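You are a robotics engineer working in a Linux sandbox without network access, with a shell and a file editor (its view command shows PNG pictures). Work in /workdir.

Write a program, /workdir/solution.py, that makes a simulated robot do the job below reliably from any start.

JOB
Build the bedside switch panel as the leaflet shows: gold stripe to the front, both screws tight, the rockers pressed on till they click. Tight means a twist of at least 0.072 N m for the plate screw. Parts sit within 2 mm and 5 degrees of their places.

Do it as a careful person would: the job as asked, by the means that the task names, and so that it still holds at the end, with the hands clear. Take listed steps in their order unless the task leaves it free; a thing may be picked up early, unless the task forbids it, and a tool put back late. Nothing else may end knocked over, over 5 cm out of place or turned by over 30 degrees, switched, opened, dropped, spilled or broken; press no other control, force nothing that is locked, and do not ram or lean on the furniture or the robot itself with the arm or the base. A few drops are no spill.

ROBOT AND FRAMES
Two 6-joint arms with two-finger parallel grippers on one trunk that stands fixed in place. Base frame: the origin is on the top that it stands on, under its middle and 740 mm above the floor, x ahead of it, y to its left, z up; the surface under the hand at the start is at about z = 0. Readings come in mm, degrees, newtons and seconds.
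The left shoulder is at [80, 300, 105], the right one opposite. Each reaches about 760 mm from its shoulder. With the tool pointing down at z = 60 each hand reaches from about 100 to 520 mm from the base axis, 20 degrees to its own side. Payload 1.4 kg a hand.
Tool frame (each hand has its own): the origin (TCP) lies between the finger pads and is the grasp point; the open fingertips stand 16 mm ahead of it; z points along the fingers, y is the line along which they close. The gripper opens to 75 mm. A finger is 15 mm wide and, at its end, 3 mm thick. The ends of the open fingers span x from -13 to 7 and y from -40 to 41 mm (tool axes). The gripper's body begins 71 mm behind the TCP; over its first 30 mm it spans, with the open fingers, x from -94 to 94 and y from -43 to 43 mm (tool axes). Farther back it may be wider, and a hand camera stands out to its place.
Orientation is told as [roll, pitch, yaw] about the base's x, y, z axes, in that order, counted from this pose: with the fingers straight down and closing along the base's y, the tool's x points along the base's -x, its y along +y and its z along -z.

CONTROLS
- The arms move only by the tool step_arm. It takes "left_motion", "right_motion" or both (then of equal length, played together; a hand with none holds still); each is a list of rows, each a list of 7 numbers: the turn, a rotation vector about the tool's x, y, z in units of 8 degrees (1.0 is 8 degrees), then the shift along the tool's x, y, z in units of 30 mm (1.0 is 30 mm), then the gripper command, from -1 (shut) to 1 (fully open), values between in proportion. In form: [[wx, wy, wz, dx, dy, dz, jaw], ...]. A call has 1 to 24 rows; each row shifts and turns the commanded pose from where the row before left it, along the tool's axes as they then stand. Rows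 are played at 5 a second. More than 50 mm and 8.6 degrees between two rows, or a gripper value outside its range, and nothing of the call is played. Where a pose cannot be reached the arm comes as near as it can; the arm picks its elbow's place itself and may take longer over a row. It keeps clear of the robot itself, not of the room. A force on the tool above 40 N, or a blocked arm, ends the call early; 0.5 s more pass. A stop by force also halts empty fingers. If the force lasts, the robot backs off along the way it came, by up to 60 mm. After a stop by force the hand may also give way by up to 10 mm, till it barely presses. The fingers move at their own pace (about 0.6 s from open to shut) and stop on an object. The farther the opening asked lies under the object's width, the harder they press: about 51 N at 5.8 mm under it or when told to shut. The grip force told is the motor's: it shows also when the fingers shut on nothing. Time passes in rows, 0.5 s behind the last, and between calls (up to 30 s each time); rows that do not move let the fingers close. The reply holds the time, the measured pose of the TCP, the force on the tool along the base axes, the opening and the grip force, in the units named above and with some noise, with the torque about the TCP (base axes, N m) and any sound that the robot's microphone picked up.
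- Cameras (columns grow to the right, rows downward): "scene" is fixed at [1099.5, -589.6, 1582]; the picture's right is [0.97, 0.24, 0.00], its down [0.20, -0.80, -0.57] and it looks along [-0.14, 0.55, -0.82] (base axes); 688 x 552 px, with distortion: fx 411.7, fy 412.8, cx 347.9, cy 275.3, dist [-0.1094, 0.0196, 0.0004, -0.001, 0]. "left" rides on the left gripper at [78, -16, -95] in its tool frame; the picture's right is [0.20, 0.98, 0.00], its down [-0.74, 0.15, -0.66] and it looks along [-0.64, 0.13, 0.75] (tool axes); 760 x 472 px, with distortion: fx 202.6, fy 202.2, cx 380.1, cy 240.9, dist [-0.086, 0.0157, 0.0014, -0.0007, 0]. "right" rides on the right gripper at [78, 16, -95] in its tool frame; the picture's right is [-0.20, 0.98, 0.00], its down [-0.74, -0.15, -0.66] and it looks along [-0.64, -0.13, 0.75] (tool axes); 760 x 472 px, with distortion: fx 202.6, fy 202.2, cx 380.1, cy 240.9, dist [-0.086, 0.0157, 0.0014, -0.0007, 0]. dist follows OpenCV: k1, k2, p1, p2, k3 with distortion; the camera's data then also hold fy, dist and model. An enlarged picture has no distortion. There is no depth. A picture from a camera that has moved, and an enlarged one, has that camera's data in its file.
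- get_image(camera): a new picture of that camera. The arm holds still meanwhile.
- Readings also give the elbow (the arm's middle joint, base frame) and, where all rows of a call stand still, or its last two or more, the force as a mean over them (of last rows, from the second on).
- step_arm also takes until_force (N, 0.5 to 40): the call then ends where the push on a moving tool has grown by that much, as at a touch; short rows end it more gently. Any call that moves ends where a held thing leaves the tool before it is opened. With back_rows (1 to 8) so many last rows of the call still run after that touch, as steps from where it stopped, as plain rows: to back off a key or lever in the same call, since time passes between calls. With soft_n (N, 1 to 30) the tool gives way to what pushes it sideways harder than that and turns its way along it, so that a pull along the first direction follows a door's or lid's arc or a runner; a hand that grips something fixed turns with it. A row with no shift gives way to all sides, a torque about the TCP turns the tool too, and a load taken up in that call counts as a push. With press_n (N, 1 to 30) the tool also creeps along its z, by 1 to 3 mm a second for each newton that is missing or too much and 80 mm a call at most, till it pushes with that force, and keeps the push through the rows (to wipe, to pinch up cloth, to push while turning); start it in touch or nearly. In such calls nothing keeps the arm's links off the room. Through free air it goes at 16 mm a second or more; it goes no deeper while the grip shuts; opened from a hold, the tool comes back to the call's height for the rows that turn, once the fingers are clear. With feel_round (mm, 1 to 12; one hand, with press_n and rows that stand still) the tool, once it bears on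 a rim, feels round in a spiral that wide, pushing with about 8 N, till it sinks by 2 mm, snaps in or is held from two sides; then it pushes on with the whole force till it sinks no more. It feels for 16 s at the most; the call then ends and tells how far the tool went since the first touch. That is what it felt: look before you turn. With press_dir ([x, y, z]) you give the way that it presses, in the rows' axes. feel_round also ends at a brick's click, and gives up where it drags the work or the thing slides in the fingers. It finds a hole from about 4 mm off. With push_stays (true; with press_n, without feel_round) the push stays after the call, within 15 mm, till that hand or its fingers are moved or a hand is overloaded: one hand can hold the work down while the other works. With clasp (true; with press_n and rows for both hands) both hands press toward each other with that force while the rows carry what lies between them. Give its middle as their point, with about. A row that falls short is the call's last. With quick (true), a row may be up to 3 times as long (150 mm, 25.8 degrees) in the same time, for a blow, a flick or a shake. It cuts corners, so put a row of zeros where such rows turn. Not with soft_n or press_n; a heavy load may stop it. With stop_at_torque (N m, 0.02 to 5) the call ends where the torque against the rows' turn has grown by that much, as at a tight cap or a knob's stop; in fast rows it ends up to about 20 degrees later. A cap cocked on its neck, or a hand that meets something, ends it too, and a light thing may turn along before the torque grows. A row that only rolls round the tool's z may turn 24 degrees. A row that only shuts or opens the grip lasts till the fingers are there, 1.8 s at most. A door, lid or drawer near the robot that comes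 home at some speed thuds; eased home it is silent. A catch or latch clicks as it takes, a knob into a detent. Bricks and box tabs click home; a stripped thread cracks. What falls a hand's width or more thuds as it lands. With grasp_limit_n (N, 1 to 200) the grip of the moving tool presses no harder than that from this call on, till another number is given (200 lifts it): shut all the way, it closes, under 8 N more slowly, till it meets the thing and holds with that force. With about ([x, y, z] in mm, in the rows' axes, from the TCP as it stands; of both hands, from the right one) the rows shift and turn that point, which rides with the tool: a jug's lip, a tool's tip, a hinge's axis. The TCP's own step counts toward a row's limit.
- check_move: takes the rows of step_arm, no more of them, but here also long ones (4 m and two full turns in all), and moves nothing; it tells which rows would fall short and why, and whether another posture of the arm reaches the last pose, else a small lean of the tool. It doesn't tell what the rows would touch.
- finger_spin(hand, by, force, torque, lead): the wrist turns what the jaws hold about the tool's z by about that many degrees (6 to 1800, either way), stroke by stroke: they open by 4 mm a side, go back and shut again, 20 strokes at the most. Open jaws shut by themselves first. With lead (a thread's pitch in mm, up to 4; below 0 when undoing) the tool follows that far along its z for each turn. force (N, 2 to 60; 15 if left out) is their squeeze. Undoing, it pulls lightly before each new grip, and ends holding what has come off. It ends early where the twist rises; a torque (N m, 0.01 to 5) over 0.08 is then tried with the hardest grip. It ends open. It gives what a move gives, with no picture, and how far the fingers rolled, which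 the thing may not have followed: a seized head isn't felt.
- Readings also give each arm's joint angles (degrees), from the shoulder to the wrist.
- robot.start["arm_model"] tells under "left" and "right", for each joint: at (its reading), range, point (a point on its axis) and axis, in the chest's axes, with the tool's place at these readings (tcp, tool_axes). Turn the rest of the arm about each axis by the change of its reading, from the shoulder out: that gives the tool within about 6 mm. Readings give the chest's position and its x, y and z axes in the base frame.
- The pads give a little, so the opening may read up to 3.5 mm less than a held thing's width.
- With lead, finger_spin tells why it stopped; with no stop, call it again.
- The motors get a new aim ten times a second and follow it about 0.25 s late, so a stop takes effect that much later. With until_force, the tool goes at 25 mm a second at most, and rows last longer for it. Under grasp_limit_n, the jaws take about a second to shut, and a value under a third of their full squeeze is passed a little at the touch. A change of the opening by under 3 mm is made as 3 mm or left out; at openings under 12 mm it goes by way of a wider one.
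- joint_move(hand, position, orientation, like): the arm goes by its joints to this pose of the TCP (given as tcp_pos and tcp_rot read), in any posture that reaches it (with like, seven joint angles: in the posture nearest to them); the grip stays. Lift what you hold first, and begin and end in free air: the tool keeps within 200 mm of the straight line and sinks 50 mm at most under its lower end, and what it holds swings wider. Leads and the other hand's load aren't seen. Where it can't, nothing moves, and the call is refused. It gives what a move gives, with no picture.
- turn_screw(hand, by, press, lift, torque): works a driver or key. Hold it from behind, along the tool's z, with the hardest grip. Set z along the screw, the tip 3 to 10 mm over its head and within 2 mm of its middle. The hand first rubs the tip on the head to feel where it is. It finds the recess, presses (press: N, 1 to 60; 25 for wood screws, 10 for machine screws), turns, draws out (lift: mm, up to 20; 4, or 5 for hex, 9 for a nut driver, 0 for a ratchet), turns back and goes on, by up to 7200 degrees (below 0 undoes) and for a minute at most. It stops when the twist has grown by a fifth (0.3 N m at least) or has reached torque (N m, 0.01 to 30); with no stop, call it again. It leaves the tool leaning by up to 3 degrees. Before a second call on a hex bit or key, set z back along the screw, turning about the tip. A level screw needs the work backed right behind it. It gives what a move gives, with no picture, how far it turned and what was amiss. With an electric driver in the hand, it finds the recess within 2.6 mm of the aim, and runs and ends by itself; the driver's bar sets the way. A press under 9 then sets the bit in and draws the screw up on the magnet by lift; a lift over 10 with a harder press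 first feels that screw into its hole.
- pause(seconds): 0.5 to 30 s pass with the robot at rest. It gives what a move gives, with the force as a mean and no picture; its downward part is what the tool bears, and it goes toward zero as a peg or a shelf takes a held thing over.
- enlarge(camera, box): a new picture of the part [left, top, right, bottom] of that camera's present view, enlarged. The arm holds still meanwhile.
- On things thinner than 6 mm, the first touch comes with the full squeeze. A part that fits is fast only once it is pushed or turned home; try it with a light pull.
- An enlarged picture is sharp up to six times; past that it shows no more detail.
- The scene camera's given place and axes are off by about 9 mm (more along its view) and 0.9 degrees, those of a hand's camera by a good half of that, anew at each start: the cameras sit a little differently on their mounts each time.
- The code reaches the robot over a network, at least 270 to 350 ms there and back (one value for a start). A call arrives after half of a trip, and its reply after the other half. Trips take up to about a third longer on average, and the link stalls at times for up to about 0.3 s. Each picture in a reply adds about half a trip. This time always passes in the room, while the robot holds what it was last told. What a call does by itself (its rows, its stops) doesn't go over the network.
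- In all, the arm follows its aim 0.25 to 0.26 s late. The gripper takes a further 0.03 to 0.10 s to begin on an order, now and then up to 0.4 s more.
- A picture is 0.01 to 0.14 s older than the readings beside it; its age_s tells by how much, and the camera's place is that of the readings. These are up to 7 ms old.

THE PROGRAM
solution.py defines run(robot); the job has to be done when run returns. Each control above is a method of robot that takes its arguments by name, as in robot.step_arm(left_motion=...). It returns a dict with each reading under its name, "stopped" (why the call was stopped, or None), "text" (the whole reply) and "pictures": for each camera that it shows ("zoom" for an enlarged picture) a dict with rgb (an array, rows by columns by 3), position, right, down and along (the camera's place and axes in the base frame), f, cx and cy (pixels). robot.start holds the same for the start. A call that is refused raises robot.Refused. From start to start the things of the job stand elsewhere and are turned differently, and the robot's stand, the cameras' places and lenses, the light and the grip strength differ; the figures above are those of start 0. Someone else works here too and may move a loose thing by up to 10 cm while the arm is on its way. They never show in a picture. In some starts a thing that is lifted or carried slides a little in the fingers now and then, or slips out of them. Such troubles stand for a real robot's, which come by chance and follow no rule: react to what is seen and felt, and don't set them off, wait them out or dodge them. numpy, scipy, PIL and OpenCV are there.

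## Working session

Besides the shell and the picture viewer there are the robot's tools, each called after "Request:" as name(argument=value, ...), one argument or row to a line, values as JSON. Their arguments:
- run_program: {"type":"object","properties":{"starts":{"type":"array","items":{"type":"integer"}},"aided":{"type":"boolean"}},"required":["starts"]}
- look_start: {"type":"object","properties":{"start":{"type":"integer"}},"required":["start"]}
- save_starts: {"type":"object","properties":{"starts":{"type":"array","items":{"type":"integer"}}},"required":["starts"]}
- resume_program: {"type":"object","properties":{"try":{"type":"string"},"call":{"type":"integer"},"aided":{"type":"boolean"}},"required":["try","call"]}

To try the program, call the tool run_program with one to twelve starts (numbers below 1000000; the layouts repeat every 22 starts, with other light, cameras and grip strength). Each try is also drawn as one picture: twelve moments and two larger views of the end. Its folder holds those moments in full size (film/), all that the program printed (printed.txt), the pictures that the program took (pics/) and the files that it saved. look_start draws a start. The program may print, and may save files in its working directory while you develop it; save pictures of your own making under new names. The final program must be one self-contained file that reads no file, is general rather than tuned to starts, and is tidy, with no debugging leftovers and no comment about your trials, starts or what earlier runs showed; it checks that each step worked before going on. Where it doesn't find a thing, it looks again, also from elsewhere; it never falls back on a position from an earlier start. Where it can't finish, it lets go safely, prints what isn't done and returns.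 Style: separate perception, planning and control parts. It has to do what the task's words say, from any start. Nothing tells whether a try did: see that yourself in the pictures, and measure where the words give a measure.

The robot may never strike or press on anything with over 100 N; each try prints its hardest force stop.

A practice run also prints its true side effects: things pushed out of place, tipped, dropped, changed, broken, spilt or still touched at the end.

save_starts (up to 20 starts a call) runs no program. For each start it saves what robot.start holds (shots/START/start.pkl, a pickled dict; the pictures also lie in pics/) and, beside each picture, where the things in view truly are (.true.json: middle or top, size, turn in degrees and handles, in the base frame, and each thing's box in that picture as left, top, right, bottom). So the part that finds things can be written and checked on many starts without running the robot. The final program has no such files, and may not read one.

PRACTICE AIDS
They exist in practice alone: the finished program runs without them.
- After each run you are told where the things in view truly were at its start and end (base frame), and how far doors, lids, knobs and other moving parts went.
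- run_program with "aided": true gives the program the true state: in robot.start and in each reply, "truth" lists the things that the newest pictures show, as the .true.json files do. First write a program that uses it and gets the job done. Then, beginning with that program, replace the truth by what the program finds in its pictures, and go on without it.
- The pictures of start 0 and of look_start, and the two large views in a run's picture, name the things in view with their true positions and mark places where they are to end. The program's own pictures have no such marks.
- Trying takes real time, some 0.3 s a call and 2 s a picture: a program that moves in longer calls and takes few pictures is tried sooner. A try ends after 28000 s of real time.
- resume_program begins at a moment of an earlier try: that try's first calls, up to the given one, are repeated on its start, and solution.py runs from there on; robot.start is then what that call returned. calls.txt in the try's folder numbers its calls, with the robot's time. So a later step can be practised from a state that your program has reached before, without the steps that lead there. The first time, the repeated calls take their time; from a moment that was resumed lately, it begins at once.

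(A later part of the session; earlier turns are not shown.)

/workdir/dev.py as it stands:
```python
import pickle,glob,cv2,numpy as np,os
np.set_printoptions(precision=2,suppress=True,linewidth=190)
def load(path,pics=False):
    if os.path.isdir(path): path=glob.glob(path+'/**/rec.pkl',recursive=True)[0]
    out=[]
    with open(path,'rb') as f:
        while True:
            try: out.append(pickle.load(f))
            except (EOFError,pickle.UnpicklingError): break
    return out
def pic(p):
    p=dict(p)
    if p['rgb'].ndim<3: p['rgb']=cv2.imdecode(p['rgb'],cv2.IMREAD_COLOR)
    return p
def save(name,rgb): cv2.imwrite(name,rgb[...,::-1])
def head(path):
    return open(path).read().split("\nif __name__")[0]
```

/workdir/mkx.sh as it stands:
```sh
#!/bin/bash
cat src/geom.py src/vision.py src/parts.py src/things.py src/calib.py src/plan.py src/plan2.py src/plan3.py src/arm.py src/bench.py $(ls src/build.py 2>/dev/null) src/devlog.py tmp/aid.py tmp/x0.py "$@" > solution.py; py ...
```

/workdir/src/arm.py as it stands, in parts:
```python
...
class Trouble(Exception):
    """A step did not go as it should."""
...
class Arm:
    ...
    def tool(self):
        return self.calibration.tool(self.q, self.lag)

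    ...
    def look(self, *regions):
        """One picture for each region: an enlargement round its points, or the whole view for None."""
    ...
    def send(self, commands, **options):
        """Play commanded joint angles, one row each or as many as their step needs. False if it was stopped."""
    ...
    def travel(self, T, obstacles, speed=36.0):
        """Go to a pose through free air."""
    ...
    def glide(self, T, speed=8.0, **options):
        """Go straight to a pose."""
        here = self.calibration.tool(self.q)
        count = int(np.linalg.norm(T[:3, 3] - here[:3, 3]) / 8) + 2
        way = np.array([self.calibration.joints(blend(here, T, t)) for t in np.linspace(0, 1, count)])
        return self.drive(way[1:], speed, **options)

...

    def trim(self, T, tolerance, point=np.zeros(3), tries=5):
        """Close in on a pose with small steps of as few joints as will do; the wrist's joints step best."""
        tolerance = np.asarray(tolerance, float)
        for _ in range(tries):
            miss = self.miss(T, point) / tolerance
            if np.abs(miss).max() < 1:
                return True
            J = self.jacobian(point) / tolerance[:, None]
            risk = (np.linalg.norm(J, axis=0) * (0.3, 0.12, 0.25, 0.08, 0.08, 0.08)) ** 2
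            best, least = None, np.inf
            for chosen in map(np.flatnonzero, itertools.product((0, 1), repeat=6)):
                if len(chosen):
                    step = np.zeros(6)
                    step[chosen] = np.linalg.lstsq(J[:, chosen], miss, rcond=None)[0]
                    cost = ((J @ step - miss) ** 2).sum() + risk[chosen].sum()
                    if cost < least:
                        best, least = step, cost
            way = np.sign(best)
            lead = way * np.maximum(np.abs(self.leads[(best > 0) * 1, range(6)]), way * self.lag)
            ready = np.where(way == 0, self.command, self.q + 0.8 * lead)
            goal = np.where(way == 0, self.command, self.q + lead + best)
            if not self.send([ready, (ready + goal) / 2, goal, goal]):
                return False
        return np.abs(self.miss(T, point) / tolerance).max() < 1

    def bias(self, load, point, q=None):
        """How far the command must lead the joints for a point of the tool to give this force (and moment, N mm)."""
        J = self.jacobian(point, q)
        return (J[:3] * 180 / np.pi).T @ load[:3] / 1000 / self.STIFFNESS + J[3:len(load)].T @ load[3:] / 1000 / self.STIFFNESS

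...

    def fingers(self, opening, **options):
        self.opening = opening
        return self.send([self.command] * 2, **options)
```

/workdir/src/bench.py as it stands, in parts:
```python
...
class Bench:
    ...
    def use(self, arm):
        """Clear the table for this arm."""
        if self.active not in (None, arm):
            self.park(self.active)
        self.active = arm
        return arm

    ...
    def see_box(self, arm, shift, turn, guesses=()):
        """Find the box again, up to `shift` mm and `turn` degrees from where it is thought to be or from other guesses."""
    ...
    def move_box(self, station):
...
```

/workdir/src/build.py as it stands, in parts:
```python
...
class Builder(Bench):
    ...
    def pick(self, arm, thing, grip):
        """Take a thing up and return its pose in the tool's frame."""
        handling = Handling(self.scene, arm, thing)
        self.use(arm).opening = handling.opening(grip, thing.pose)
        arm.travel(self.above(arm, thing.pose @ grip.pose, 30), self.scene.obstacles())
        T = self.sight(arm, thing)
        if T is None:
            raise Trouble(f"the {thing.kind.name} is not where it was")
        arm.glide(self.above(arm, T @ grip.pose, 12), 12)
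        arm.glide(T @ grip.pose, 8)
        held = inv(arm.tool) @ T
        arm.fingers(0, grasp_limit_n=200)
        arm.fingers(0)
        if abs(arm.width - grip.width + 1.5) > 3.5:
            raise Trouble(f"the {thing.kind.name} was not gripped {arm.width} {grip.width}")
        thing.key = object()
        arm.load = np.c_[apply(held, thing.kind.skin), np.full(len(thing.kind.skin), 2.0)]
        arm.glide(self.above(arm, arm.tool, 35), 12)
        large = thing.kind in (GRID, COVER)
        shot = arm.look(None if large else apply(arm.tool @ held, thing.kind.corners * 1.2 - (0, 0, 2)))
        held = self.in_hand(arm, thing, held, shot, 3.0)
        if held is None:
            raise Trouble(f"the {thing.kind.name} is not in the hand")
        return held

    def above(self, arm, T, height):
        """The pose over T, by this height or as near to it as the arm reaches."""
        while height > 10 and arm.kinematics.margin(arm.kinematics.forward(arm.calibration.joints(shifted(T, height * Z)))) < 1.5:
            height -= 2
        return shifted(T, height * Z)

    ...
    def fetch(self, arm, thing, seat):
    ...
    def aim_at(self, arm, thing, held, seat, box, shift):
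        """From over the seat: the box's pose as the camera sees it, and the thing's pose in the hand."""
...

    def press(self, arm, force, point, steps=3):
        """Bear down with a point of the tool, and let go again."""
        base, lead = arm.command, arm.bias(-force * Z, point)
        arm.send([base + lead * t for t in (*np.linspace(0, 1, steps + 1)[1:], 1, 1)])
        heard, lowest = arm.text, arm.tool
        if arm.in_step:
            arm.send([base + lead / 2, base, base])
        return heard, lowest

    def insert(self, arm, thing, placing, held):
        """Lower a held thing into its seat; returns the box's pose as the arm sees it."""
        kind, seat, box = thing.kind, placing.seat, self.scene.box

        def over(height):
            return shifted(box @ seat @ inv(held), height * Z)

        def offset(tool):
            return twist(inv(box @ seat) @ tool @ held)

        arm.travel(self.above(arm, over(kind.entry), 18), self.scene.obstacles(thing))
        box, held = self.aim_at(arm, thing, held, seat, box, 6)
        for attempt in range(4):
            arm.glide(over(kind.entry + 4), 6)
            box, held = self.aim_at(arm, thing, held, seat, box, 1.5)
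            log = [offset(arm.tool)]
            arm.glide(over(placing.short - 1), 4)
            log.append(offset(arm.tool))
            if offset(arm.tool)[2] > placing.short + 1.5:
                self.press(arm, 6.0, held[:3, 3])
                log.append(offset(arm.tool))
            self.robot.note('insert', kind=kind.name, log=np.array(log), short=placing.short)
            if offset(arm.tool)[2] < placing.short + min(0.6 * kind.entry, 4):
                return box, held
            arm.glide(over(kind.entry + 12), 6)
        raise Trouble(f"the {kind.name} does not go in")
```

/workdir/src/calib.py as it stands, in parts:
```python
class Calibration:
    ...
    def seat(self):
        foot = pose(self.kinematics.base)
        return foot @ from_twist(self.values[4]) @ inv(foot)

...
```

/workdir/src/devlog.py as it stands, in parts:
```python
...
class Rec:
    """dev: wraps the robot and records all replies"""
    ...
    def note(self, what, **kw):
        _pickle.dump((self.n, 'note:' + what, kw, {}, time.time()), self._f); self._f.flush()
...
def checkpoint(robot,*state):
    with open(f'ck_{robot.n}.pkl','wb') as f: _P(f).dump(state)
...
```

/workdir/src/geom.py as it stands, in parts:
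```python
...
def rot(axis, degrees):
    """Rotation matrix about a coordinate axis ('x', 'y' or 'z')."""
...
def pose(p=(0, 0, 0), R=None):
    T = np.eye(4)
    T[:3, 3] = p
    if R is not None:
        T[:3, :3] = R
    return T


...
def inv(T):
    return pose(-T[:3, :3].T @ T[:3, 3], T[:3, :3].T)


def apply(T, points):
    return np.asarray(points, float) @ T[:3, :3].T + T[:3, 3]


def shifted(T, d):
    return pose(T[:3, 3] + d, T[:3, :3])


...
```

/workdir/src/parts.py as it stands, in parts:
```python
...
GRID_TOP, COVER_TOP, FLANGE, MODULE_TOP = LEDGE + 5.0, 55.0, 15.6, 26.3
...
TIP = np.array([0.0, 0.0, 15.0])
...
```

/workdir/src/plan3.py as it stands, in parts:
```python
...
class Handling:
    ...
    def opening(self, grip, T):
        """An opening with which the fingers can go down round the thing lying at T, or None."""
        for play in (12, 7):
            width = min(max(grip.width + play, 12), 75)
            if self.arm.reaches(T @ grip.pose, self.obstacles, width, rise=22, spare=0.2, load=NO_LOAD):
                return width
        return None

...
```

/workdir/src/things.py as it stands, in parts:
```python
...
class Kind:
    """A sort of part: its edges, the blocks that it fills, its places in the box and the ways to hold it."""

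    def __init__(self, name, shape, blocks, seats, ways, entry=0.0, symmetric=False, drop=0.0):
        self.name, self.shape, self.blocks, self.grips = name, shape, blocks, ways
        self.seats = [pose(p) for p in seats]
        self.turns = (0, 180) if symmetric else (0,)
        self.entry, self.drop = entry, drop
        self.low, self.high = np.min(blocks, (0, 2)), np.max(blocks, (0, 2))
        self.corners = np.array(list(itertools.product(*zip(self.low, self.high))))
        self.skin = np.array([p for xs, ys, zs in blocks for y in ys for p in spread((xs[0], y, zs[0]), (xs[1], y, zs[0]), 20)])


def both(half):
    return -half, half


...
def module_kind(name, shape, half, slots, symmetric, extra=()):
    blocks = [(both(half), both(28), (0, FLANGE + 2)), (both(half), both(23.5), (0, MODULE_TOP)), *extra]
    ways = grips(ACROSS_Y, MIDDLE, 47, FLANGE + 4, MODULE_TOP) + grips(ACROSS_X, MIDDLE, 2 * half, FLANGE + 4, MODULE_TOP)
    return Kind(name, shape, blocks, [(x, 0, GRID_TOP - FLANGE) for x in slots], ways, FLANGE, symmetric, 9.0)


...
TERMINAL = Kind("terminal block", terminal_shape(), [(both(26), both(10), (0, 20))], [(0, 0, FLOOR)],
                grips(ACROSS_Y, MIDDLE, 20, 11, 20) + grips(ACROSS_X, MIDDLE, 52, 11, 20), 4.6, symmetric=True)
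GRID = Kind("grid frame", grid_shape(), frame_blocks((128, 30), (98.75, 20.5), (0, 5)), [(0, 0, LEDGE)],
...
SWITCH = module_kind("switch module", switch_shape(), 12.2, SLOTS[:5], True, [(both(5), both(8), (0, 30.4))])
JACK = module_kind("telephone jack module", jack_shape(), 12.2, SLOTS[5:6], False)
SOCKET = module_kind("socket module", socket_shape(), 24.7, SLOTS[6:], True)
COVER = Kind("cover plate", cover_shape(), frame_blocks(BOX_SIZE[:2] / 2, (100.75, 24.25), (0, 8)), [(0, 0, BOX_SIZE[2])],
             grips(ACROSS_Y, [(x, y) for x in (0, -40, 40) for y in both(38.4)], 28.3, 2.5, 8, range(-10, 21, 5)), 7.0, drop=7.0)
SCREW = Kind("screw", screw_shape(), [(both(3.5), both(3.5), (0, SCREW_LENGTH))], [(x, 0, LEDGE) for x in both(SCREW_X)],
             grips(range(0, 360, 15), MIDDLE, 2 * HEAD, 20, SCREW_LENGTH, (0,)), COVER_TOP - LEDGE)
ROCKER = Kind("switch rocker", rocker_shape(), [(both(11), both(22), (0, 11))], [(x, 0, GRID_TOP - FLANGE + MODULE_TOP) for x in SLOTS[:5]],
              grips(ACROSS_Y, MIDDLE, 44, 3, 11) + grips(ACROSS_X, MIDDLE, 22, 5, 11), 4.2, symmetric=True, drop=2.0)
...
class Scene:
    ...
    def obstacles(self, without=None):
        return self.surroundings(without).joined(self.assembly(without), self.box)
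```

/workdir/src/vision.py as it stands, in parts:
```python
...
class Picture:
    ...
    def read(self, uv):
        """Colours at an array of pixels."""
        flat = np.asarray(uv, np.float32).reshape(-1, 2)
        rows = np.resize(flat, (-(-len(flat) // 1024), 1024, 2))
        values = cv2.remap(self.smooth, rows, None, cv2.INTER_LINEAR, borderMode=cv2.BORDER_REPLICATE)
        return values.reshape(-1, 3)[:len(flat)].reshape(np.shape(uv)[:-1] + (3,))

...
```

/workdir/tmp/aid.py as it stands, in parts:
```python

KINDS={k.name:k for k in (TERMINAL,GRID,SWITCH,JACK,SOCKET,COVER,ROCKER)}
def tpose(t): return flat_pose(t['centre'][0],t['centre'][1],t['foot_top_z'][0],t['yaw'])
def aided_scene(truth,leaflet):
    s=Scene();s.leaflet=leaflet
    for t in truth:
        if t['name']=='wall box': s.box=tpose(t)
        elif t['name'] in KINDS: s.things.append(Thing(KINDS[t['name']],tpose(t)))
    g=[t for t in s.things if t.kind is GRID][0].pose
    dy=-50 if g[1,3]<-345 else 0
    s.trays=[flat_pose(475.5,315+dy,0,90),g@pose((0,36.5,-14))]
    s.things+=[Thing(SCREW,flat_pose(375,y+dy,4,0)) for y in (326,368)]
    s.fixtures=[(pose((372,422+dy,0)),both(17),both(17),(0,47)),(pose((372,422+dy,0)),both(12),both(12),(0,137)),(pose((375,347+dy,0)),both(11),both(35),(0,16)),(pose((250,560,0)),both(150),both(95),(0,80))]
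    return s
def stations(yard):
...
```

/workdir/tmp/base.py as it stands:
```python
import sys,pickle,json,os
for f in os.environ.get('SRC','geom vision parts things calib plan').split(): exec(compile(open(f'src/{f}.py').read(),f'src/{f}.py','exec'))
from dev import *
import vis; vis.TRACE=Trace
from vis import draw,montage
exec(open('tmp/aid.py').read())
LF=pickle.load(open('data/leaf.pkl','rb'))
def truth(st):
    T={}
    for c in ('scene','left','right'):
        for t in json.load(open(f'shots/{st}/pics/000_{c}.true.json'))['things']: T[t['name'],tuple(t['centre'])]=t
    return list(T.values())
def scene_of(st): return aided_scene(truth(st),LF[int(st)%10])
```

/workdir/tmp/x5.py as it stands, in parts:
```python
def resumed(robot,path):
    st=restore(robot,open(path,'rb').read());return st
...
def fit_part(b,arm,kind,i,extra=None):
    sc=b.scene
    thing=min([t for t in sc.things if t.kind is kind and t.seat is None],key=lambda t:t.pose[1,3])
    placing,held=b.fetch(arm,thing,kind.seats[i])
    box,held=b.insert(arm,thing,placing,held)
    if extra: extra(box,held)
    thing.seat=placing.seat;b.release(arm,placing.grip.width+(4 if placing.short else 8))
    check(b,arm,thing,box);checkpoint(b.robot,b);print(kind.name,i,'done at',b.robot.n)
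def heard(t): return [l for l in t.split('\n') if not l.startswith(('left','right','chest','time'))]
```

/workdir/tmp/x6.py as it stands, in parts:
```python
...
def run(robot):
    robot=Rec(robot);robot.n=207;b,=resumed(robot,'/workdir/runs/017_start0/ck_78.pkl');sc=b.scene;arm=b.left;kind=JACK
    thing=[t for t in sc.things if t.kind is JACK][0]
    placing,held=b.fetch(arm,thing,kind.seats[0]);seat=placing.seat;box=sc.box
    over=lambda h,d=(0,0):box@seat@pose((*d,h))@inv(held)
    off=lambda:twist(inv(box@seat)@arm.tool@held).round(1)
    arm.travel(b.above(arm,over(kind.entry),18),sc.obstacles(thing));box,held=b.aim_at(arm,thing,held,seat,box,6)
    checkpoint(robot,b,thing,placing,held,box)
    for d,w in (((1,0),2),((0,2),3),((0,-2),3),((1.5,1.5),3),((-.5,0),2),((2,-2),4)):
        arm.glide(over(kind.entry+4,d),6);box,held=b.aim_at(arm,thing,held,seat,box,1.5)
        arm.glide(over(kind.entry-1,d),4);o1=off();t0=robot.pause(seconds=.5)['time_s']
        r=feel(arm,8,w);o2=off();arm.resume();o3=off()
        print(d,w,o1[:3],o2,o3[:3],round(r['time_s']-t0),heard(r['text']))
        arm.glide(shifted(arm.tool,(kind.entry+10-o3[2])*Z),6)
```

View /workdir/runs/018_start0/film.png

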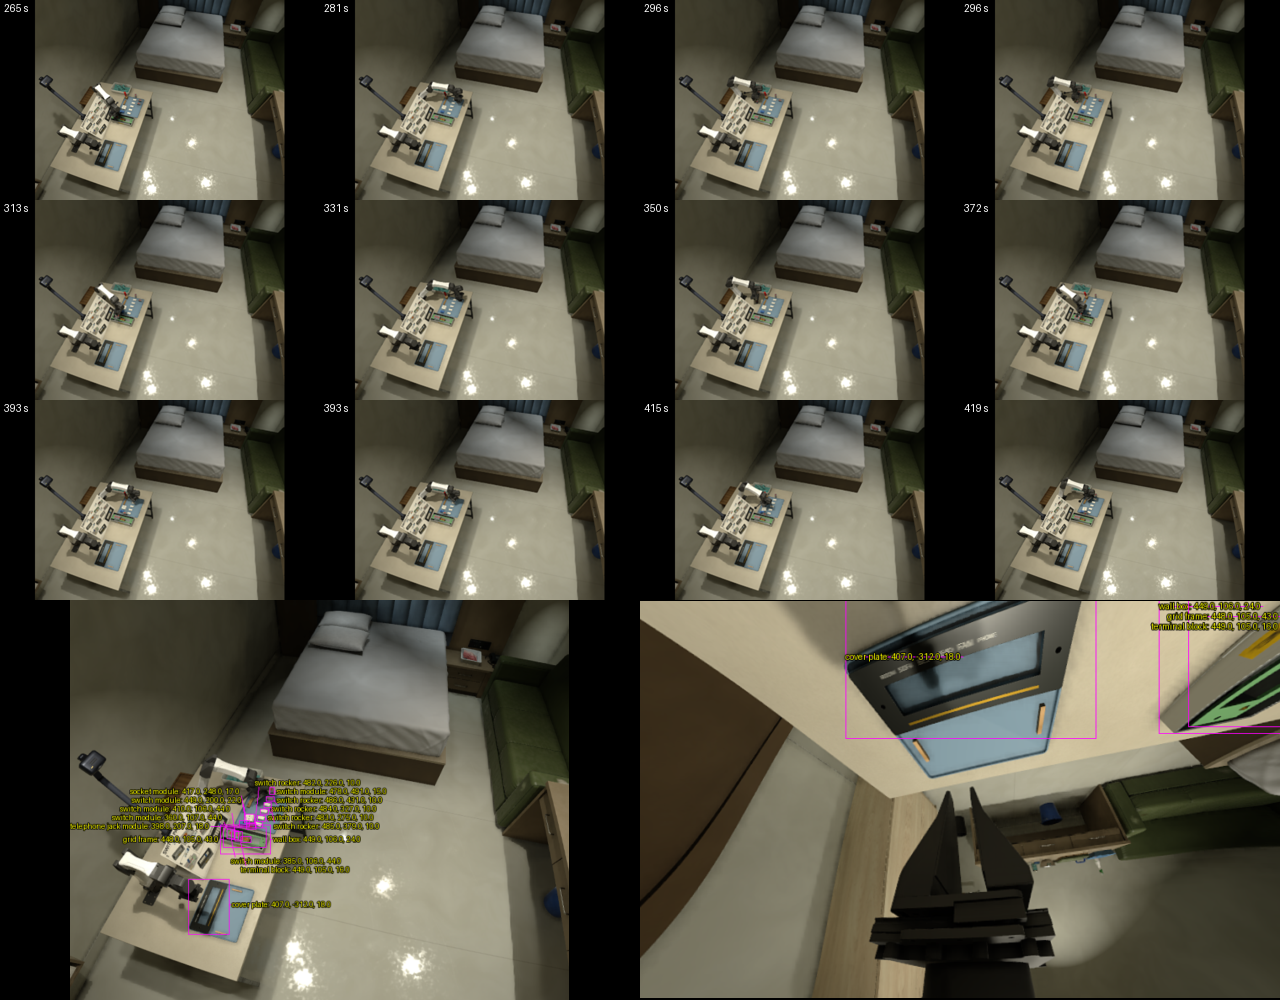

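```bash
cd /workdir; paste <(cut -c1-60 runs/017_start0/calls.txt) <(cut -c1-100 runs/018_start0/calls.txt) | sed -n '170,190p'; ./py - <<'EOF'
from dev import *
L=load('runs/017_start0')
for n,name,kw,r,w in L:
    if r and 30<=n<=58 and name=='step_arm': print(n+129,len(kw['left_motion']),r['time_s'],r['left_tcp_pos'],r['left_wrist_force'],r['left_width'],r['stopped'])
EOF
```

```text
170 349.8 s step_arm	170 349.8 s step_arm
171 354.1 s step_arm	171 354.1 s step_arm
172 358.2 s step_arm	172 358.2 s step_arm
173 358.5 s enlarge	173 358.5 s enlarge
174 360.7 s step_arm	174 360.7 s step_arm
175 362.3 s step_arm	175 362.3 s step_arm
176 363.8 s step_arm	176 363.8 s step_arm
177 365.0 s step_arm	177 365.0 s step_arm
178 367.2 s step_arm	178 367.2 s step_arm
179 367.6 s enlarge	179 367.6 s enlarge
180 371.5 s step_arm	180 371.5 s step_arm
181 371.9 s enlarge	181 371.9 s enlarge
182 374.4 s step_arm	182 374.4 s step_arm
183 374.7 s enlarge	183 374.7 s enlarge
184 377.2 s step_arm	184 377.2 s step_arm
185 379.1 s step_arm	185 379.1 s step_arm
186 380.5 s step_arm	186 380.5 s step_arm
187 381.9 s step_arm	187 381.8 s step_arm
188 384.0 s step_arm	188 383.8 s step_arm
189 384.3 s enlarge	189 384.1 s enlarge
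190 388.7 s step_arm	190 388.4 s step_arm
159 19 328.1 [559.8, 416.1, 70.0] [-5.5, -1.7, -1.1] 36.4 None
161 6 330.8 [561.4, 413.6, 50.7] [0.2, 0.5, 1.9] 36.4 None
162 5 332.6 [560.2, 417.0, 38.1] [0.1, -0.6, 1.4] 36.4 None
163 2 334.4 [559.4, 417.4, 33.9] [-1.5, -1.4, 1.6] 23.4 None
164 2 335.7 [559.4, 417.5, 33.9] [-1.6, -0.2, 3.1] 23.4 None
165 7 338.0 [559.0, 413.8, 62.5] [-4.8, -0.8, -1.4] 23.4 None
167 22 344.2 [282.6, 330.9, 57.4] [1.2, -0.9, 0.0] 23.4 None
168 6 346.2 [282.8, 330.4, 33.5] [-0.1, 0.1, 4.8] 23.4 None
169 2 347.7 [284.4, 330.9, 31.3] [0.2, -0.3, 1.7] 36.4 None
170 6 349.8 [285.4, 330.6, 65.2] [0.3, 0.9, -1.5] 36.4 None
171 17 354.1 [239.3, 318.4, 70.7] [0.4, 0.3, 0.3] 36.4 None
172 16 358.2 [277.0, 319.5, 63.1] [-0.2, -0.4, 1.7] 36.4 None
174 5 360.7 [275.3, 318.5, 45.7] [1.3, 0.0, 1.4] 36.4 None
175 4 362.3 [275.0, 318.6, 34.1] [0.4, -0.2, 1.3] 36.4 None
176 2 363.8 [275.2, 318.8, 33.7] [0.6, 0.5, 3.6] 23.6 None
177 2 365.0 [275.2, 318.8, 33.7] [0.3, -0.8, 4.9] 23.6 None
178 7 367.2 [276.2, 318.6, 71.7] [-0.8, -0.4, -2.7] 23.6 None
180 14 371.5 [431.2, 103.5, 97.6] [-4.2, 2.6, -1.4] 23.6 None
182 5 374.4 [431.2, 104.1, 81.8] [-0.2, 0.1, 1.5] 23.6 None
184 5 377.2 [430.0, 104.4, 77.0] [0.0, 0.7, 8.4] 23.6 None
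185 5 379.1 [429.9, 104.8, 76.4] [1.3, 1.0, 15.3] 23.4 None
186 3 380.5 [430.5, 102.5, 69.5] [0.2, 1.4, 4.2] 23.4 None
187 2 381.9 [433.6, 102.0, 69.6] [-0.1, 0.2, 1.3] 28.5 None
```

```bash
cd /workdir; python3 - <<'EOF'
s=open('src/build.py').read()
s=s.replace("""        held = inv(arm.tool) @ T
        arm.fingers(0, grasp_limit_n=200)
        arm.fingers(0)
""","""        arm.fingers(0, grasp_limit_n=200)
        held = inv(arm.tool) @ T
        held[1, 3] = inv(grip.pose)[1, 3]
""")
open('src/build.py','w').write(s)
s=open('tmp/x5.py').read()
s+='''
def at129(robot):
    robot=Rec(robot);robot.n=129;b,=resumed(robot,'/workdir/runs/015_start0/ck_129.pkl');sc=b.scene
    fresh=aided_scene([dict(name='grid frame',centre=(519,-310),foot_top_z=(14,),yaw=91)],None);sc.fixtures=fresh.fixtures
    for t in sc.things:
        if t.kind is SWITCH and t.seat is not None: t.seat=shifted(t.seat,1.9*Z)
        if t.kind is SCREW: t.pose=shifted(t.pose,(1,3,0))
    return robot,b
'''
open('tmp/x5.py','w').write(s)
s=open('tmp/x6.py').read()
s=s.replace("robot=Rec(robot);robot.n=207;b,=resumed(robot,'/workdir/runs/017_start0/ck_78.pkl');","robot,b=at129(robot);").replace("kind=JACK","kind=SWITCH").replace("thing=[t for t in sc.things if t.kind is JACK][0]","thing=min([t for t in sc.things if t.kind is kind and t.seat is None],key=lambda t:t.pose[1,3])").replace("kind.seats[0]","kind.seats[2]")
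s=s.replace("((2,-2),4))","((2,-2),4),((1,0),1),((1,1),1.5))")
open('tmp/x6.py','w').write(s)
EOF
./mkx.sh tmp/x5.py tmp/x6.py
```

```text
(no output)
```

Request:
resume_program(
  try="015_start0",
  call=129,
  aided=true,
)

```text
start 0: the program ran to its end; ended at 523 s after 77 calls; force stops 0; side effects: panel switch4 is still touched; picture: runs/019_start0/film.png
truly, at the start (base frame, mm): wall box middle [473.0, -3.0, 24.0], turned -49.0 degrees; grid frame middle [519.0, -310.0, 17.0], turned 91.0 degrees; switch module middle [563.0, 211.0, 19.0], turned 90.0 degrees; switch module middle [563.0, 263.0, 19.0], turned 90.0 degrees; cover plate middle [407.0, -312.0, 18.0], turned 91.0 degrees; switch module middle [478.0, 486.0, 15.0], turned -157.0 degrees; switch module middle [563.0, 367.0, 19.0], turned 90.0 degrees; switch module middle [563.0, 419.0, 19.0], turned 90.0 degrees; terminal block middle [584.0, -309.0, 14.0], turned 91.0 degrees; telephone jack module middle [400.0, 207.0, 17.0], turned 90.0 degrees; socket module middle [400.0, 270.0, 17.0], turned 90.0 degrees; switch rocker middle [487.0, 211.0, 10.0], turned 90.0 degrees; switch rocker middle [487.0, 419.0, 10.0], turned 90.0 degrees; switch rocker middle [487.0, 263.0, 10.0], turned 90.0 degrees; switch rocker middle [487.0, 315.0, 10.0], turned 90.0 degrees; switch rocker middle [487.0, 367.0, 10.0], turned 90.0 degrees
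truly, at the end (base frame, mm): wall box middle [449.0, 106.0, 24.0], turned -1.0 degrees; grid frame middle [449.0, 105.0, 43.0], turned -1.0 degrees; switch module middle [362.0, 107.0, 44.0], turned -1.0 degrees; switch module middle [387.0, 106.0, 44.0], turned -1.0 degrees; cover plate middle [407.0, -312.0, 18.0], turned 91.0 degrees; switch module middle [478.0, 486.0, 15.0], turned -157.0 degrees; switch module middle [411.0, 106.0, 68.0], turned 0.0 degrees; switch module middle [563.0, 419.0, 19.0], turned 90.0 degrees; terminal block middle [449.0, 105.0, 16.0], turned 179.0 degrees; telephone jack module middle [400.0, 207.0, 17.0], turned 90.0 degrees; socket module middle [400.0, 270.0, 17.0], turned 90.0 degrees; switch rocker middle [487.0, 211.0, 10.0], turned 90.0 degrees; switch rocker middle [487.0, 419.0, 10.0], turned 90.0 degrees; switch rocker middle [487.0, 263.0, 10.0], turned 90.0 degrees; switch rocker middle [487.0, 315.0, 10.0], turned 90.0 degrees; switch rocker middle [487.0, 367.0, 10.0], turned 90.0 degrees
(1, 0) 2 [ 1.5  1.  15.2] [ 3.6 -0.3  6.6 -0.7 -0.   0. ] [ 2.9 -1.1  7.2] 19 ['the left tool went since the first touch: [0.1, 0.0, -0.1]']
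(0, 2) 3 [ 1.4  1.2 17.3] [10.2 -0.6 15.  -2.  -4.  -1.4] [ 9.3 -2.  15.7] 18 ['the left tool went since the first touch: [-0.4, -0.1, -0.2]']
(0, -2) 3 [ 0.1 -1.8 17.2] [ 0.1 -2.7  6.3 -0.3 -0.9  0.2] [ 0.7 -0.9  6.7] 18 ['the left tool went since the first touch: [0.0, 0.0, 0.2]']
(1.5, 1.5) 3 [ 2.2  1.1 16.3] [ 0.4 -1.9  6.4 -1.3  0.1  1.1] [ 0.9 -0.3  7. ] 18 ['the left tool went since the first touch: [0.0, 0.0, 0.0]']
(-0.5, 0) 2 [ 0.6 -0.3 17.3] [ 0.2 -2.3  6.6 -0.9 -0.7  0.2] [ 1.  -1.   7.4] 18 ['the left tool went since the first touch: [0.0, 0.0, 0.2]']
(2, -2) 4 [ 3.4 -1.8 16.9] [ 2.8 -3.  15.4  0.6 -1.8  1. ] [ 4.  -1.7 15.6] 18 ['the left tool went since the first touch: [0.2, -0.1, 0.0]']
(1, 0) 1 [-0.2 -1.1 15.6] [ 0.  -2.3  6.9 -0.2 -0.4  1.1] [ 1.1 -0.4  6.9] 18 ['the left tool went since the first touch: [-0.1, 0.0, 0.0]']
(1, 1) 1.5 [ 0.7  0.1 16.6] [ 0.  -1.   6.7 -0.7 -1.3  0.9] [ 0.6 -0.8  7.3] 18 ['the left tool went since the first touch: [-0.1, -0.3, 0.2]']
```

```bash
cd /workdir; python3 - <<'EOF'
s=open('src/arm.py').read()
a=s.index("    def trim(");b=s.index("    def bias(")
s=s[:a]+s[b:]
s=s.replace("    def fingers(self",'''    def bear(self, forces, point):
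        """Give these forces, one a row, with a point of the tool that is in touch or nearly."""
        strains = [self.bias(np.array(force, float), point) for force in forces]
        leads = [np.where(s > 0, self.leads[1], -self.leads[0]) * np.tanh(s / 0.7) for s in strains]
        self.strain = strains[-1]
        return self.send([self.q + s + lead for s, lead in zip(strains, leads)])

    def fingers(self''')
open('src/arm.py','w').write(s)
EOF
cat > tmp/x6.py <<'EOF'
def run(robot):
    robot,b=at129(robot);sc=b.scene;arm=b.left;kind=SWITCH
    thing=min([t for t in sc.things if t.kind is kind and t.seat is None],key=lambda t:t.pose[1,3])
    placing,held=b.fetch(arm,thing,kind.seats[2]);seat=placing.seat;box=sc.box;plain=pose(seat[:3,3]);half=np.array([10.9,19.8,0])
    def over(h,d=(0,0),s=(0,0)):
        s=np.r_[s,0];c=s*half;R=rot('y',5*s[0])@rot('x',-2.7*s[1])
        return box@plain@pose(c-1.0*s+(*d,h),R)@pose(-c)@inv(plain)@seat@inv(held)
    def off(s):
        T=inv(box@plain)@arm.tool@held@inv(seat)@plain;c=np.r_[s,0]*half
        return (apply(T,c)-c).round(1)
    arm.travel(b.above(arm,over(kind.entry),18),sc.obstacles(thing));box,held=b.aim_at(arm,thing,held,seat,box,6)
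    for d,s in (((0,0),(-1,1)),((1,0),(-1,1)),((-1,0),(-1,1)),((0,1),(-1,1)),((0,-1),(-1,1)),((1.5,-1.5),(-1,1)),((0,0),(-1,-1)),((1,1),(-1,-1)),((-1,-1),(-1,-1)),((2,2),(-1,-1))):
        arm.glide(over(kind.entry+4,d,s),6);box,held=b.aim_at(arm,thing,held,seat,box,1.5);o0=off(s)
        arm.glide(over(kind.entry-1.5,d,s),4);o1=off(s)
        w=box[:3,:3]@np.r_[s,0];pt=apply(held@inv(seat)@plain,np.r_[s,0]*half)
        arm.bear([-2*Z,-3*Z,0*Z],pt);o2=off(s)
        arm.bear([1.5*w-Z,2.5*w-Z,2.5*w-Z],pt);o3=off(s)
        arm.bear([2.5*w-3*Z,2*w-6*Z,w-6*Z,-3*Z,0*Z],pt);o4=off(s)
        if o4[2]<kind.entry-4: arm.glide(over(placing.short),4)
        o5=off((0,0))
        print(d,s,o0,o1,o2,o3,o4,o5,robot.n)
        arm.glide(shifted(arm.tool,(kind.entry+10-o5[2])*Z),6)
EOF
./mkx.sh tmp/x5.py tmp/x6.py
```

```text
(no output)
```

Request:
resume_program(
  try="015_start0",
  call=129,
  aided=true,
)

```text
start 0: the program ran to its end; ended at 439 s after 98 calls; force stops 0; side effects: panel switch4 is still touched; picture: runs/020_start0/film.png
truly, at the start (base frame, mm): wall box middle [473.0, -3.0, 24.0], turned -49.0 degrees; grid frame middle [519.0, -310.0, 17.0], turned 91.0 degrees; switch module middle [563.0, 211.0, 19.0], turned 90.0 degrees; switch module middle [563.0, 263.0, 19.0], turned 90.0 degrees; cover plate middle [407.0, -312.0, 18.0], turned 91.0 degrees; switch module middle [478.0, 486.0, 15.0], turned -157.0 degrees; switch module middle [563.0, 367.0, 19.0], turned 90.0 degrees; switch module middle [563.0, 419.0, 19.0], turned 90.0 degrees; terminal block middle [584.0, -309.0, 14.0], turned 91.0 degrees; telephone jack module middle [400.0, 207.0, 17.0], turned 90.0 degrees; socket module middle [400.0, 270.0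, 17.0], turned 90.0 degrees; switch rocker middle [487.0, 211.0, 10.0], turned 90.0 degrees; switch rocker middle [487.0, 419.0, 10.0], turned 90.0 degrees; switch rocker middle [487.0, 263.0, 10.0], turned 90.0 degrees; switch rocker middle [487.0, 315.0, 10.0], turned 90.0 degrees; switch rocker middle [487.0, 367.0, 10.0], turned 90.0 degrees
truly, at the end (base frame, mm): wall box middle [449.0, 106.0, 24.0], turned -1.0 degrees; grid frame middle [448.0, 106.0, 43.0], turned -2.0 degrees; switch module middle [360.0, 108.0, 44.0], turned -2.0 degrees; switch module middle [385.0, 107.0, 44.0], turned -2.0 degrees; cover plate middle [407.0, -312.0, 18.0], turned 91.0 degrees; switch module middle [478.0, 486.0, 15.0], turned -157.0 degrees; switch module middle [407.0, 106.0, 70.0], turned -2.0 degrees; switch module middle [563.0, 419.0, 19.0], turned 90.0 degrees; terminal block middle [449.0, 105.0, 16.0], turned 179.0 degrees; telephone jack module middle [400.0, 207.0, 17.0], turned 90.0 degrees; socket module middle [400.0, 270.0, 17.0], turned 90.0 degrees; switch rocker middle [487.0, 211.0, 10.0], turned 90.0 degrees; switch rocker middle [487.0, 419.0, 10.0], turned 90.0 degrees; switch rocker middle [487.0, 263.0, 10.0], turned 90.0 degrees; switch rocker middle [487.0, 315.0, 10.0], turned 90.0 degrees; switch rocker middle [487.0, 367.0, 10.0], turned 90.0 degrees
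(0, 0) (-1, 1) [ 0.5 -1.7 17.2] [ 2.  -0.5 13.7] [ 0.9  0.5 11.3] [-1.1  2.5 11. ] [1.6 1.5 5.5] [1.1 1.  7.5] 157
(1, 0) (-1, 1) [ 0.8 -2.1 17.8] [ 1.7 -1.3 13.3] [ 1.6  1.3 11.5] [-0.9  2.4 10.9] [1.8 1.1 8.6] [1.7 0.8 7.9] 165
(-1, 0) (-1, 1) [-1.1 -1.5 19. ] [-0.1 -1.5 14.4] [ 1.4  0.7 12.1] [-1.2  1.6 12.1] [1.6 0.2 5.1] [1.8 0.3 7.6] 173
(0, 1) (-1, 1) [-0.4  0.  19.8] [ 1.6  0.3 13.8] [ 1.1  0.5 11.8] [-1.1  2.3 11.5] [1.7 1.3 8.1] [1.4 0.3 8. ] 181
(0, -1) (-1, 1) [-0.2 -2.2 18.4] [ 0.9 -2.6 14.1] [ 1.  -2.  13.9] [-1.5  1.1 13. ] [ 1.3 -1.1  5.4] [ 1.3 -0.3  7.9] 189
(1.5, -1.5) (-1, 1) [ 1.5 -2.  19.1] [ 1.7 -3.8 13.6] [ 1.5 -4.1 13.4] [-0.5 -1.4 13.2] [ 1.  -2.9 13.3] [ 0.9 -2.9 15.2] 196
(0, 0) (-1, -1) [-0.2  3.3 18.5] [ 0.5  0.8 13.7] [ 1.1  2.7 12.8] [-1.5  0.  13.5] [ 1.2 -0.   4.7] [ 0.8 -1.1  6.8] 204
(1, 1) (-1, -1) [ 2.4  2.2 20.9] [ 1.5  3.6 14.7] [ 1.1  2.8 14.6] [-2.4 -1.4 16. ] [-0.3 -1.8 15.4] [-0.3 -1.8 16.9] 211
(-1, -1) (-1, -1) [-1.9  1.2 20.7] [ 1.5  0.5 12.3] [ 1.   0.9 10.6] [-1.1  0.2 11.3] [1.5 0.7 5.9] [ 1.1 -0.1  7.7] 219
(2, 2) (-1, -1) [ 1.9  2.8 19.1] [ 6.6  2.3 17.1] [ 6.4  3.  13.9] [-1.1 -0.6 15.2] [ 0.5 -1.1 14.6] [ 0.4 -1.2 16.1] 226
```

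```bash
cd /workdir; python3 - <<'EOF'
s=open('src/build.py').read()
s=s[:s.index("    def press(self, arm")]
s+='''    def insert(self, arm, thing, placing, held):
        """Lower a held thing into its seat; returns the box's pose as the arm sees it, and the thing's in the hand."""
        kind, seat, box = thing.kind, placing.seat, self.scene.box

        def over(height, side=np.zeros(3)):
            return shifted(box @ seat @ kind.dipped(side @ seat[:3, :3]) @ inv(held), height * Z)

        def offset():
            return apply(inv(box), (arm.tool @ held)[:3, 3]) - seat[:3, 3]

        arm.travel(self.above(arm, over(kind.entry), 18), self.scene.obstacles(thing))
        box, held = self.aim_at(arm, thing, held, seat, box, 6)
        for attempt in range(8):
            side = np.array([-1.0, (-1) ** attempt, 0]) * (kind.plug is not None)
            arm.glide(over(kind.entry + 4, side), 6)
            box, held = self.aim_at(arm, thing, held, seat, box, 1.5)
            log = [offset()]
            if side.any():
                arm.glide(over(kind.entry - 2, side), 4)
                log.append(offset())
                way, point = box[:3, :3] @ (side * (2.5, 3.2, 0)), held[:3, 3]
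                arm.bear([-2 * Z, -3 * Z, -Z], point)
                arm.bear([0.6 * way - 2 * Z, way - 2 * Z, way - 2 * Z, way - 4 * Z, 0.8 * way - 6 * Z, 0.4 * way - 6 * Z, -3 * Z, 0 * Z], point)
            else:
                arm.glide(over(max(kind.entry - 4, placing.short - 1)), 4)
                log.append(offset())
                arm.bear([-2 * Z, -4 * Z, -4 * Z, -2 * Z, 0 * Z], held[:3, 3])
            log.append(offset())
            entered = offset()[2] < max(placing.short + 1.5, kind.entry - min(4.5, 0.6 * kind.entry))
            if entered and offset()[2] > placing.short + 1:
                arm.glide(over(placing.short - 1), 4)
            log.append(offset())
            self.robot.note('insert', kind=kind.name, log=np.array(log), short=placing.short)
            if entered:
                return box, held
            arm.glide(shifted(arm.tool, 10 * Z), 6)
        raise Trouble(f"the {kind.name} does not go in")
'''
open('src/build.py','w').write(s)
s=open('src/things.py').read()
s=s.replace("symmetric=False, drop=0.0):","symmetric=False, drop=0.0, plug=None):").replace("self.entry, self.drop = entry, drop","self.entry, self.drop, self.plug = entry, drop, plug")
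s=s.replace('''

def both(half):''','''
    def dipped(self, side):
        """The pose in which the lower corner on this side of the plug hangs low, just inside its opening."""
        if not side.any():
            return np.eye(4)
        corner = side * (*self.plug, 0)
        about_y, about_x = np.degrees(1.15 / np.array(self.plug)) * side[:2]
        return pose(corner - 0.7 * side, rot("y", about_y) @ rot("x", -about_x)) @ pose(-corner)


def both(half):''',1)
s=s.replace("ways, FLANGE, symmetric, 9.0)","ways, FLANGE, symmetric, 9.0, (half - 1.3, 19.8))").replace("4.6, symmetric=True)","4.6, symmetric=True, plug=(26, 10))")
s=s.replace("range(-10, 21, 5)), 7.0, drop=7.0)","range(-10, 21, 5)), 8.5, drop=7.0)").replace("28.3, 2.5, 8,","28.3, 3.5, 8,")
s=s.replace("ROCKER = Kind(","for _grip in SCREW.grips:\n    _grip.pose[:2, 3] = 0\nROCKER = Kind(")
open('src/things.py','w').write(s)
EOF
cat > tmp/x6.py <<'EOF'
def spin(b,arm,**kw):
    r=b.robot.finger_spin(hand=arm.side,**kw);arm.note(r);arm.command=arm.q;arm.in_step=False;arm.opening=arm.width
    print('spin',kw,r['time_s'],heard(r['text']),arm.width,r['left_torque']);return r
def run(robot):
    robot,b=at129(robot);ST=stations(b.yard);sc=b.scene;arm=b.left
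    try:
        for i in range(2,5): fit_part(b,b.left,SWITCH,i)
        fit_part(b,b.left,JACK,0)
        fit_part(b,b.left,SOCKET,0)
        b.move_box(ST['M90']);checkpoint(robot,b);print('M90',robot.n)
        fit_part(b,b.right,COVER,0)
        b.use(arm);b.see_box(arm,8,4)
        thing=min([t for t in sc.things if t.kind is SCREW],key=lambda t:t.pose[1,3])
        placing,held=b.fetch(arm,thing,SCREW.seats[1]);checkpoint(robot,b,thing,placing,held)
        box,held=b.insert(arm,thing,placing,held);checkpoint(robot,b,thing,placing,held,box);print('screw in',robot.n)
        near=apply(box@placing.seat,[(-15,-15,10),(15,15,10),(-15,15,30),(15,-15,30)])
        off=lambda:apply(inv(box@placing.seat),apply(arm.tool,TIP)).round(1)
        arm.look(near);print(off())
        for k in range(3):
            spin(b,arm,by=360,force=15,lead=0.8);print(off());arm.look(near)
    except Trouble as e: print(e)
EOF
./mkx.sh tmp/x5.py tmp/x6.py
```

```text
(no output)
```

Request:
resume_program(
  try="015_start0",
  call=129,
  aided=true,
)

```text
start 0: the program ran to its end; ended at 551 s after 149 calls; force stops 1, the hardest at 40 N; side effects: panel jack is still touched; picture: runs/021_start0/film.png
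truly, at the start (base frame, mm): wall box middle [473.0, -3.0, 24.0], turned -49.0 degrees; grid frame middle [519.0, -310.0, 17.0], turned 91.0 degrees; switch module middle [563.0, 211.0, 19.0], turned 90.0 degrees; switch module middle [563.0, 263.0, 19.0], turned 90.0 degrees; cover plate middle [407.0, -312.0, 18.0], turned 91.0 degrees; switch module middle [478.0, 486.0, 15.0], turned -157.0 degrees; switch module middle [563.0, 367.0, 19.0], turned 90.0 degrees; switch module middle [563.0, 419.0, 19.0], turned 90.0 degrees; terminal block middle [584.0, -309.0, 14.0], turned 91.0 degrees; telephone jack module middle [400.0, 207.0, 17.0], turned 90.0 degrees; socket module middle [400.0, 270.0, 17.0], turned 90.0 degrees; switch rocker middle [487.0, 211.0, 10.0], turned 90.0 degrees; switch rocker middle [487.0, 419.0, 10.0], turned 90.0 degrees; switch rocker middle [487.0, 263.0, 10.0], turned 90.0 degrees; switch rocker middle [487.0, 315.0, 10.0], turned 90.0 degrees; switch rocker middle [487.0, 367.0, 10.0], turned 90.0 degrees
truly, at the end (base frame, mm): wall box middle [449.0, 106.0, 24.0], turned -1.0 degrees; grid frame middle [448.0, 106.0, 43.0], turned -2.0 degrees; switch module middle [360.0, 108.0, 44.0], turned -2.0 degrees; switch module middle [385.0, 107.0, 44.0], turned -2.0 degrees; cover plate middle [407.0, -312.0, 18.0], turned 91.0 degrees; switch module middle [460.0, 106.0, 44.0], turned -2.0 degrees; switch module middle [410.0, 107.0, 44.0], turned -2.0 degrees; switch module middle [435.0, 107.0, 44.0], turned -2.0 degrees; terminal block middle [449.0, 105.0, 16.0], turned 179.0 degrees; telephone jack module middle [483.0, 103.0, 65.0], turned -2.0 degrees; switch rocker middle [487.0, 211.0, 10.0], turned 90.0 degrees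; switch rocker middle [487.0, 419.0, 10.0], turned 90.0 degrees; switch rocker middle [487.0, 263.0, 10.0], turned 90.0 degrees; switch rocker middle [487.0, 315.0, 10.0], turned 90.0 degrees; switch rocker middle [487.0, 367.0, 10.0], turned 90.0 degrees; plate tray middle [479.0, -311.0, 7.0], turned 91.0 degrees
switch module 2 done at 159
switch module 3 done at 189
switch module 4 done at 209
the telephone jack module does not go in
```

```bash
cd /workdir; ./py tmp/a1.py runs/021_start0 0 999 insert; ./py tmp/a1.py runs/021_start0 208 245 held,sight,choice,seat; ./py tmp/a2.py runs/021_start0 3 500 211 217 223 229 233 239
```

```text
156 insert 7.0 -0.7 -0.4 18.6 > 1.0 -0.1 13.4 > 2.5 1.5 9.5 > 1.7 1.2 8.1
186 insert 7.0 -1.0 0.1 15.9 > 1.0 -0.3 13.9 > 2.3 1.4 11.0 > 1.9 0.8 8.6
206 insert 7.0 -0.8 -1.0 15.1 > 1.1 -0.2 12.0 > 2.5 0.5 9.3 > 2.8 -0.1 8.3
214 step_arm stops so far: 1, the hardest at 40 N / stopped in row 1 (left hand): the force on the tool passed its limit at 40 N (the readings are from after the stop); the commanded pose is now the measured one
215 step_arm stops so far: 1, the hardest at 40 N
217 joint_move stops so far: 1, the hardest at 40 N
218 step_arm stops so far: 1, the hardest at 40 N
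219 step_arm stops so far: 1, the hardest at 40 N
220 step_arm stops so far: 1, the hardest at 40 N
221 step_arm stops so far: 1, the hardest at 40 N
222 step_arm stops so far: 1, the hardest at 40 N
224 step_arm stops so far: 1, the hardest at 40 N
225 step_arm stops so far: 1, the hardest at 40 N
226 step_arm stops so far: 1, the hardest at 40 N
227 step_arm stops so far: 1, the hardest at 40 N
229 step_arm stops so far: 1, the hardest at 40 N
231 step_arm stops so far: 1, the hardest at 40 N
233 step_arm stops so far: 1, the hardest at 40 N
234 step_arm stops so far: 1, the hardest at 40 N
235 step_arm stops so far: 1, the hardest at 40 N
235 insert 7.0 -0.8 -0.9 15.3 > 0.9 -1.0 13.2 > 1.2 -0.9 12.9 > 1.2 -0.9 12.9
236 step_arm stops so far: 1, the hardest at 40 N
237 step_arm stops so far: 1, the hardest at 40 N
239 step_arm stops so far: 1, the hardest at 40 N
240 step_arm stops so far: 1, the hardest at 40 N
241 step_arm stops so far: 1, the hardest at 40 N
241 insert 7.0 0.4 1.6 23.0 > 0.3 2.5 16.2 > 0.8 -1.4 14.9 > 0.8 -1.4 14.9
242 step_arm stops so far: 1, the hardest at 40 N
243 step_arm stops so far: 1, the hardest at 40 N
245 step_arm stops so far: 1, the hardest at 40 N
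246 step_arm stops so far: 1, the hardest at 40 N
247 step_arm stops so far: 1, the hardest at 40 N
247 insert 7.0 -0.9 0.6 17.9 > 3.1 -1.0 18.1 > 3.7 0.3 17.7 > 3.7 0.3 17.7
248 step_arm stops so far: 1, the hardest at 40 N
249 step_arm stops so far: 1, the hardest at 40 N
251 step_arm stops so far: 1, the hardest at 40 N
252 step_arm stops so far: 1, the hardest at 40 N
253 step_arm stops so far: 1, the hardest at 40 N
253 insert 7.0 -0.8 2.5 21.7 > 2.2 1.6 17.0 > 1.1 -0.7 14.5 > 1.1 -0.7 14.5
254 step_arm stops so far: 1, the hardest at 40 N
255 step_arm stops so far: 1, the hardest at 40 N
257 step_arm stops so far: 1, the hardest at 40 N
258 step_arm stops so far: 1, the hardest at 40 N
259 step_arm stops so far: 1, the hardest at 40 N
259 insert 7.0 -0.4 -1.2 14.9 > 1.1 -2.0 13.1 > 1.4 -1.5 13.2 > 1.4 -1.5 13.2
260 step_arm stops so far: 1, the hardest at 40 N
261 step_arm stops so far: 1, the hardest at 40 N
263 step_arm stops so far: 1, the hardest at 40 N
264 step_arm stops so far: 1, the hardest at 40 N
265 step_arm stops so far: 1, the hardest at 40 N
265 insert 7.0 0.2 2.0 21.9 > 1.1 1.7 15.9 > 0.4 -2.2 14.4 > 0.4 -2.2 14.4
266 step_arm stops so far: 1, the hardest at 40 N
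267 step_arm stops so far: 1, the hardest at 40 N
269 step_arm stops so far: 1, the hardest at 40 N
270 step_arm stops so far: 1, the hardest at 40 N
271 step_arm stops so far: 1, the hardest at 40 N
271 insert 7.0 -0.7 -2.3 17.0 > 0.8 -2.4 17.0 > 1.9 -0.5 13.2 > 1.9 -0.5 13.2
272 step_arm stops so far: 1, the hardest at 40 N
273 step_arm stops so far: 1, the hardest at 40 N
275 step_arm stops so far: 1, the hardest at 40 N
276 step_arm stops so far: 1, the hardest at 40 N
277 step_arm stops so far: 1, the hardest at 40 N
277 insert 7.0 -1.1 1.1 20.7 > 0.4 1.1 15.4 > 0.5 -2.7 14.2 > 0.5 -2.7 14.2
278 step_arm stops so far: 1, the hardest at 40 N
209 choice telephone jack module 90.0 -10.0 [0. 0.] 7.0 (0, 0) [285. 330.   0.]
211 sight telephone  | 0.1 -0.6 -0.6 -0.5 -0.7 -0.7 | sup 0.54 469
214 step_arm stops so far: 1, the hardest at 40 N / stopped in row 1 (left hand): the force on the tool passed its limit at 40 N (the readings are from after the stop); the commanded pose is now the measured one
215 step_arm stops so far: 1, the hardest at 40 N
216 held telephone  | 0.1 -2.9 0.7 -3.4 -1.5 -0.6 | sup 0.66 459
217 joint_move stops so far: 1, the hardest at 40 N
218 step_arm stops so far: 1, the hardest at 40 N
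219 step_arm stops so far: 1, the hardest at 40 N
220 step_arm stops so far: 1, the hardest at 40 N
221 step_arm stops so far: 1, the hardest at 40 N
222 step_arm stops so far: 1, the hardest at 40 N
223 sight telephone  | -1.3 -5.4 -0.1 -0.7 0.1 2.3 | sup 0.64 234
224 step_arm stops so far: 1, the hardest at 40 N
225 step_arm stops so far: 1, the hardest at 40 N
226 step_arm stops so far: 1, the hardest at 40 N
227 step_arm stops so far: 1, the hardest at 40 N
228 held telephone  | -0.2 -0.4 1.3 -2.4 0.7 1.0 | sup 0.64 190
229 step_arm stops so far: 1, the hardest at 40 N
230 held telephone  | 0.1 -0.7 0.3 -0.9 -0.1 -0.1 | sup 0.71 190
230 seat telephone  | 0.7 0.7 0.5 -0.3 0.4 -0.0 | sup 0.65 1162
231 step_arm stops so far: 1, the hardest at 40 N
232 held telephone  | -0.4 -0.1 0.4 0.1 1.0 0.3 | sup 0.65 180
232 seat telephone  | -1.9 0.5 -0.5 -0.0 -0.4 -0.2 | sup 0.62 970
233 step_arm stops so far: 1, the hardest at 40 N
234 step_arm stops so far: 1, the hardest at 40 N
235 step_arm stops so far: 1, the hardest at 40 N
236 step_arm stops so far: 1, the hardest at 40 N
237 step_arm stops so far: 1, the hardest at 40 N
238 held telephone  | 0.2 -0.2 -0.0 -0.3 -0.4 -0.8 | sup 0.61 182
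238 seat telephone  | 0.4 -0.1 -0.4 -0.0 -0.1 -0.2 | sup 0.61 1021
239 step_arm stops so far: 1, the hardest at 40 N
240 step_arm stops so far: 1, the hardest at 40 N
241 step_arm stops so far: 1, the hardest at 40 N
242 step_arm stops so far: 1, the hardest at 40 N
243 step_arm stops so far: 1, the hardest at 40 N
244 held telephone  | 0.1 -0.0 0.2 -0.0 -0.2 0.1 | sup 0.65 195
244 seat telephone  | -0.6 -0.5 0.1 0.3 -0.0 -0.2 | sup 0.66 981
245 step_arm stops so far: 1, the hardest at 40 NTraceback (most recent call last):
  File "/workdir/tmp/a2.py", line 21, in <module>
    if __name__=='__main__': overlay(sys.argv[1],[int(a) for a in sys.argv[4:]],int(sys.argv[2]),int(sys.argv[3]))
                             ~~~~~~~^^^^^^^^^^^^^^^^^^^^^^^^^^^^^^^^^^^^^^^^^^^^^^^^^^^^^^^^^^^^^^^^^^^^^^^^^^^^^^
  File "/workdir/tmp/a2.py", line 8, in overlay
    p=Picture(pic(list(P[n][3]['pictures'].values())[0]));items=[]
                       ~^^^
KeyError: 217
```

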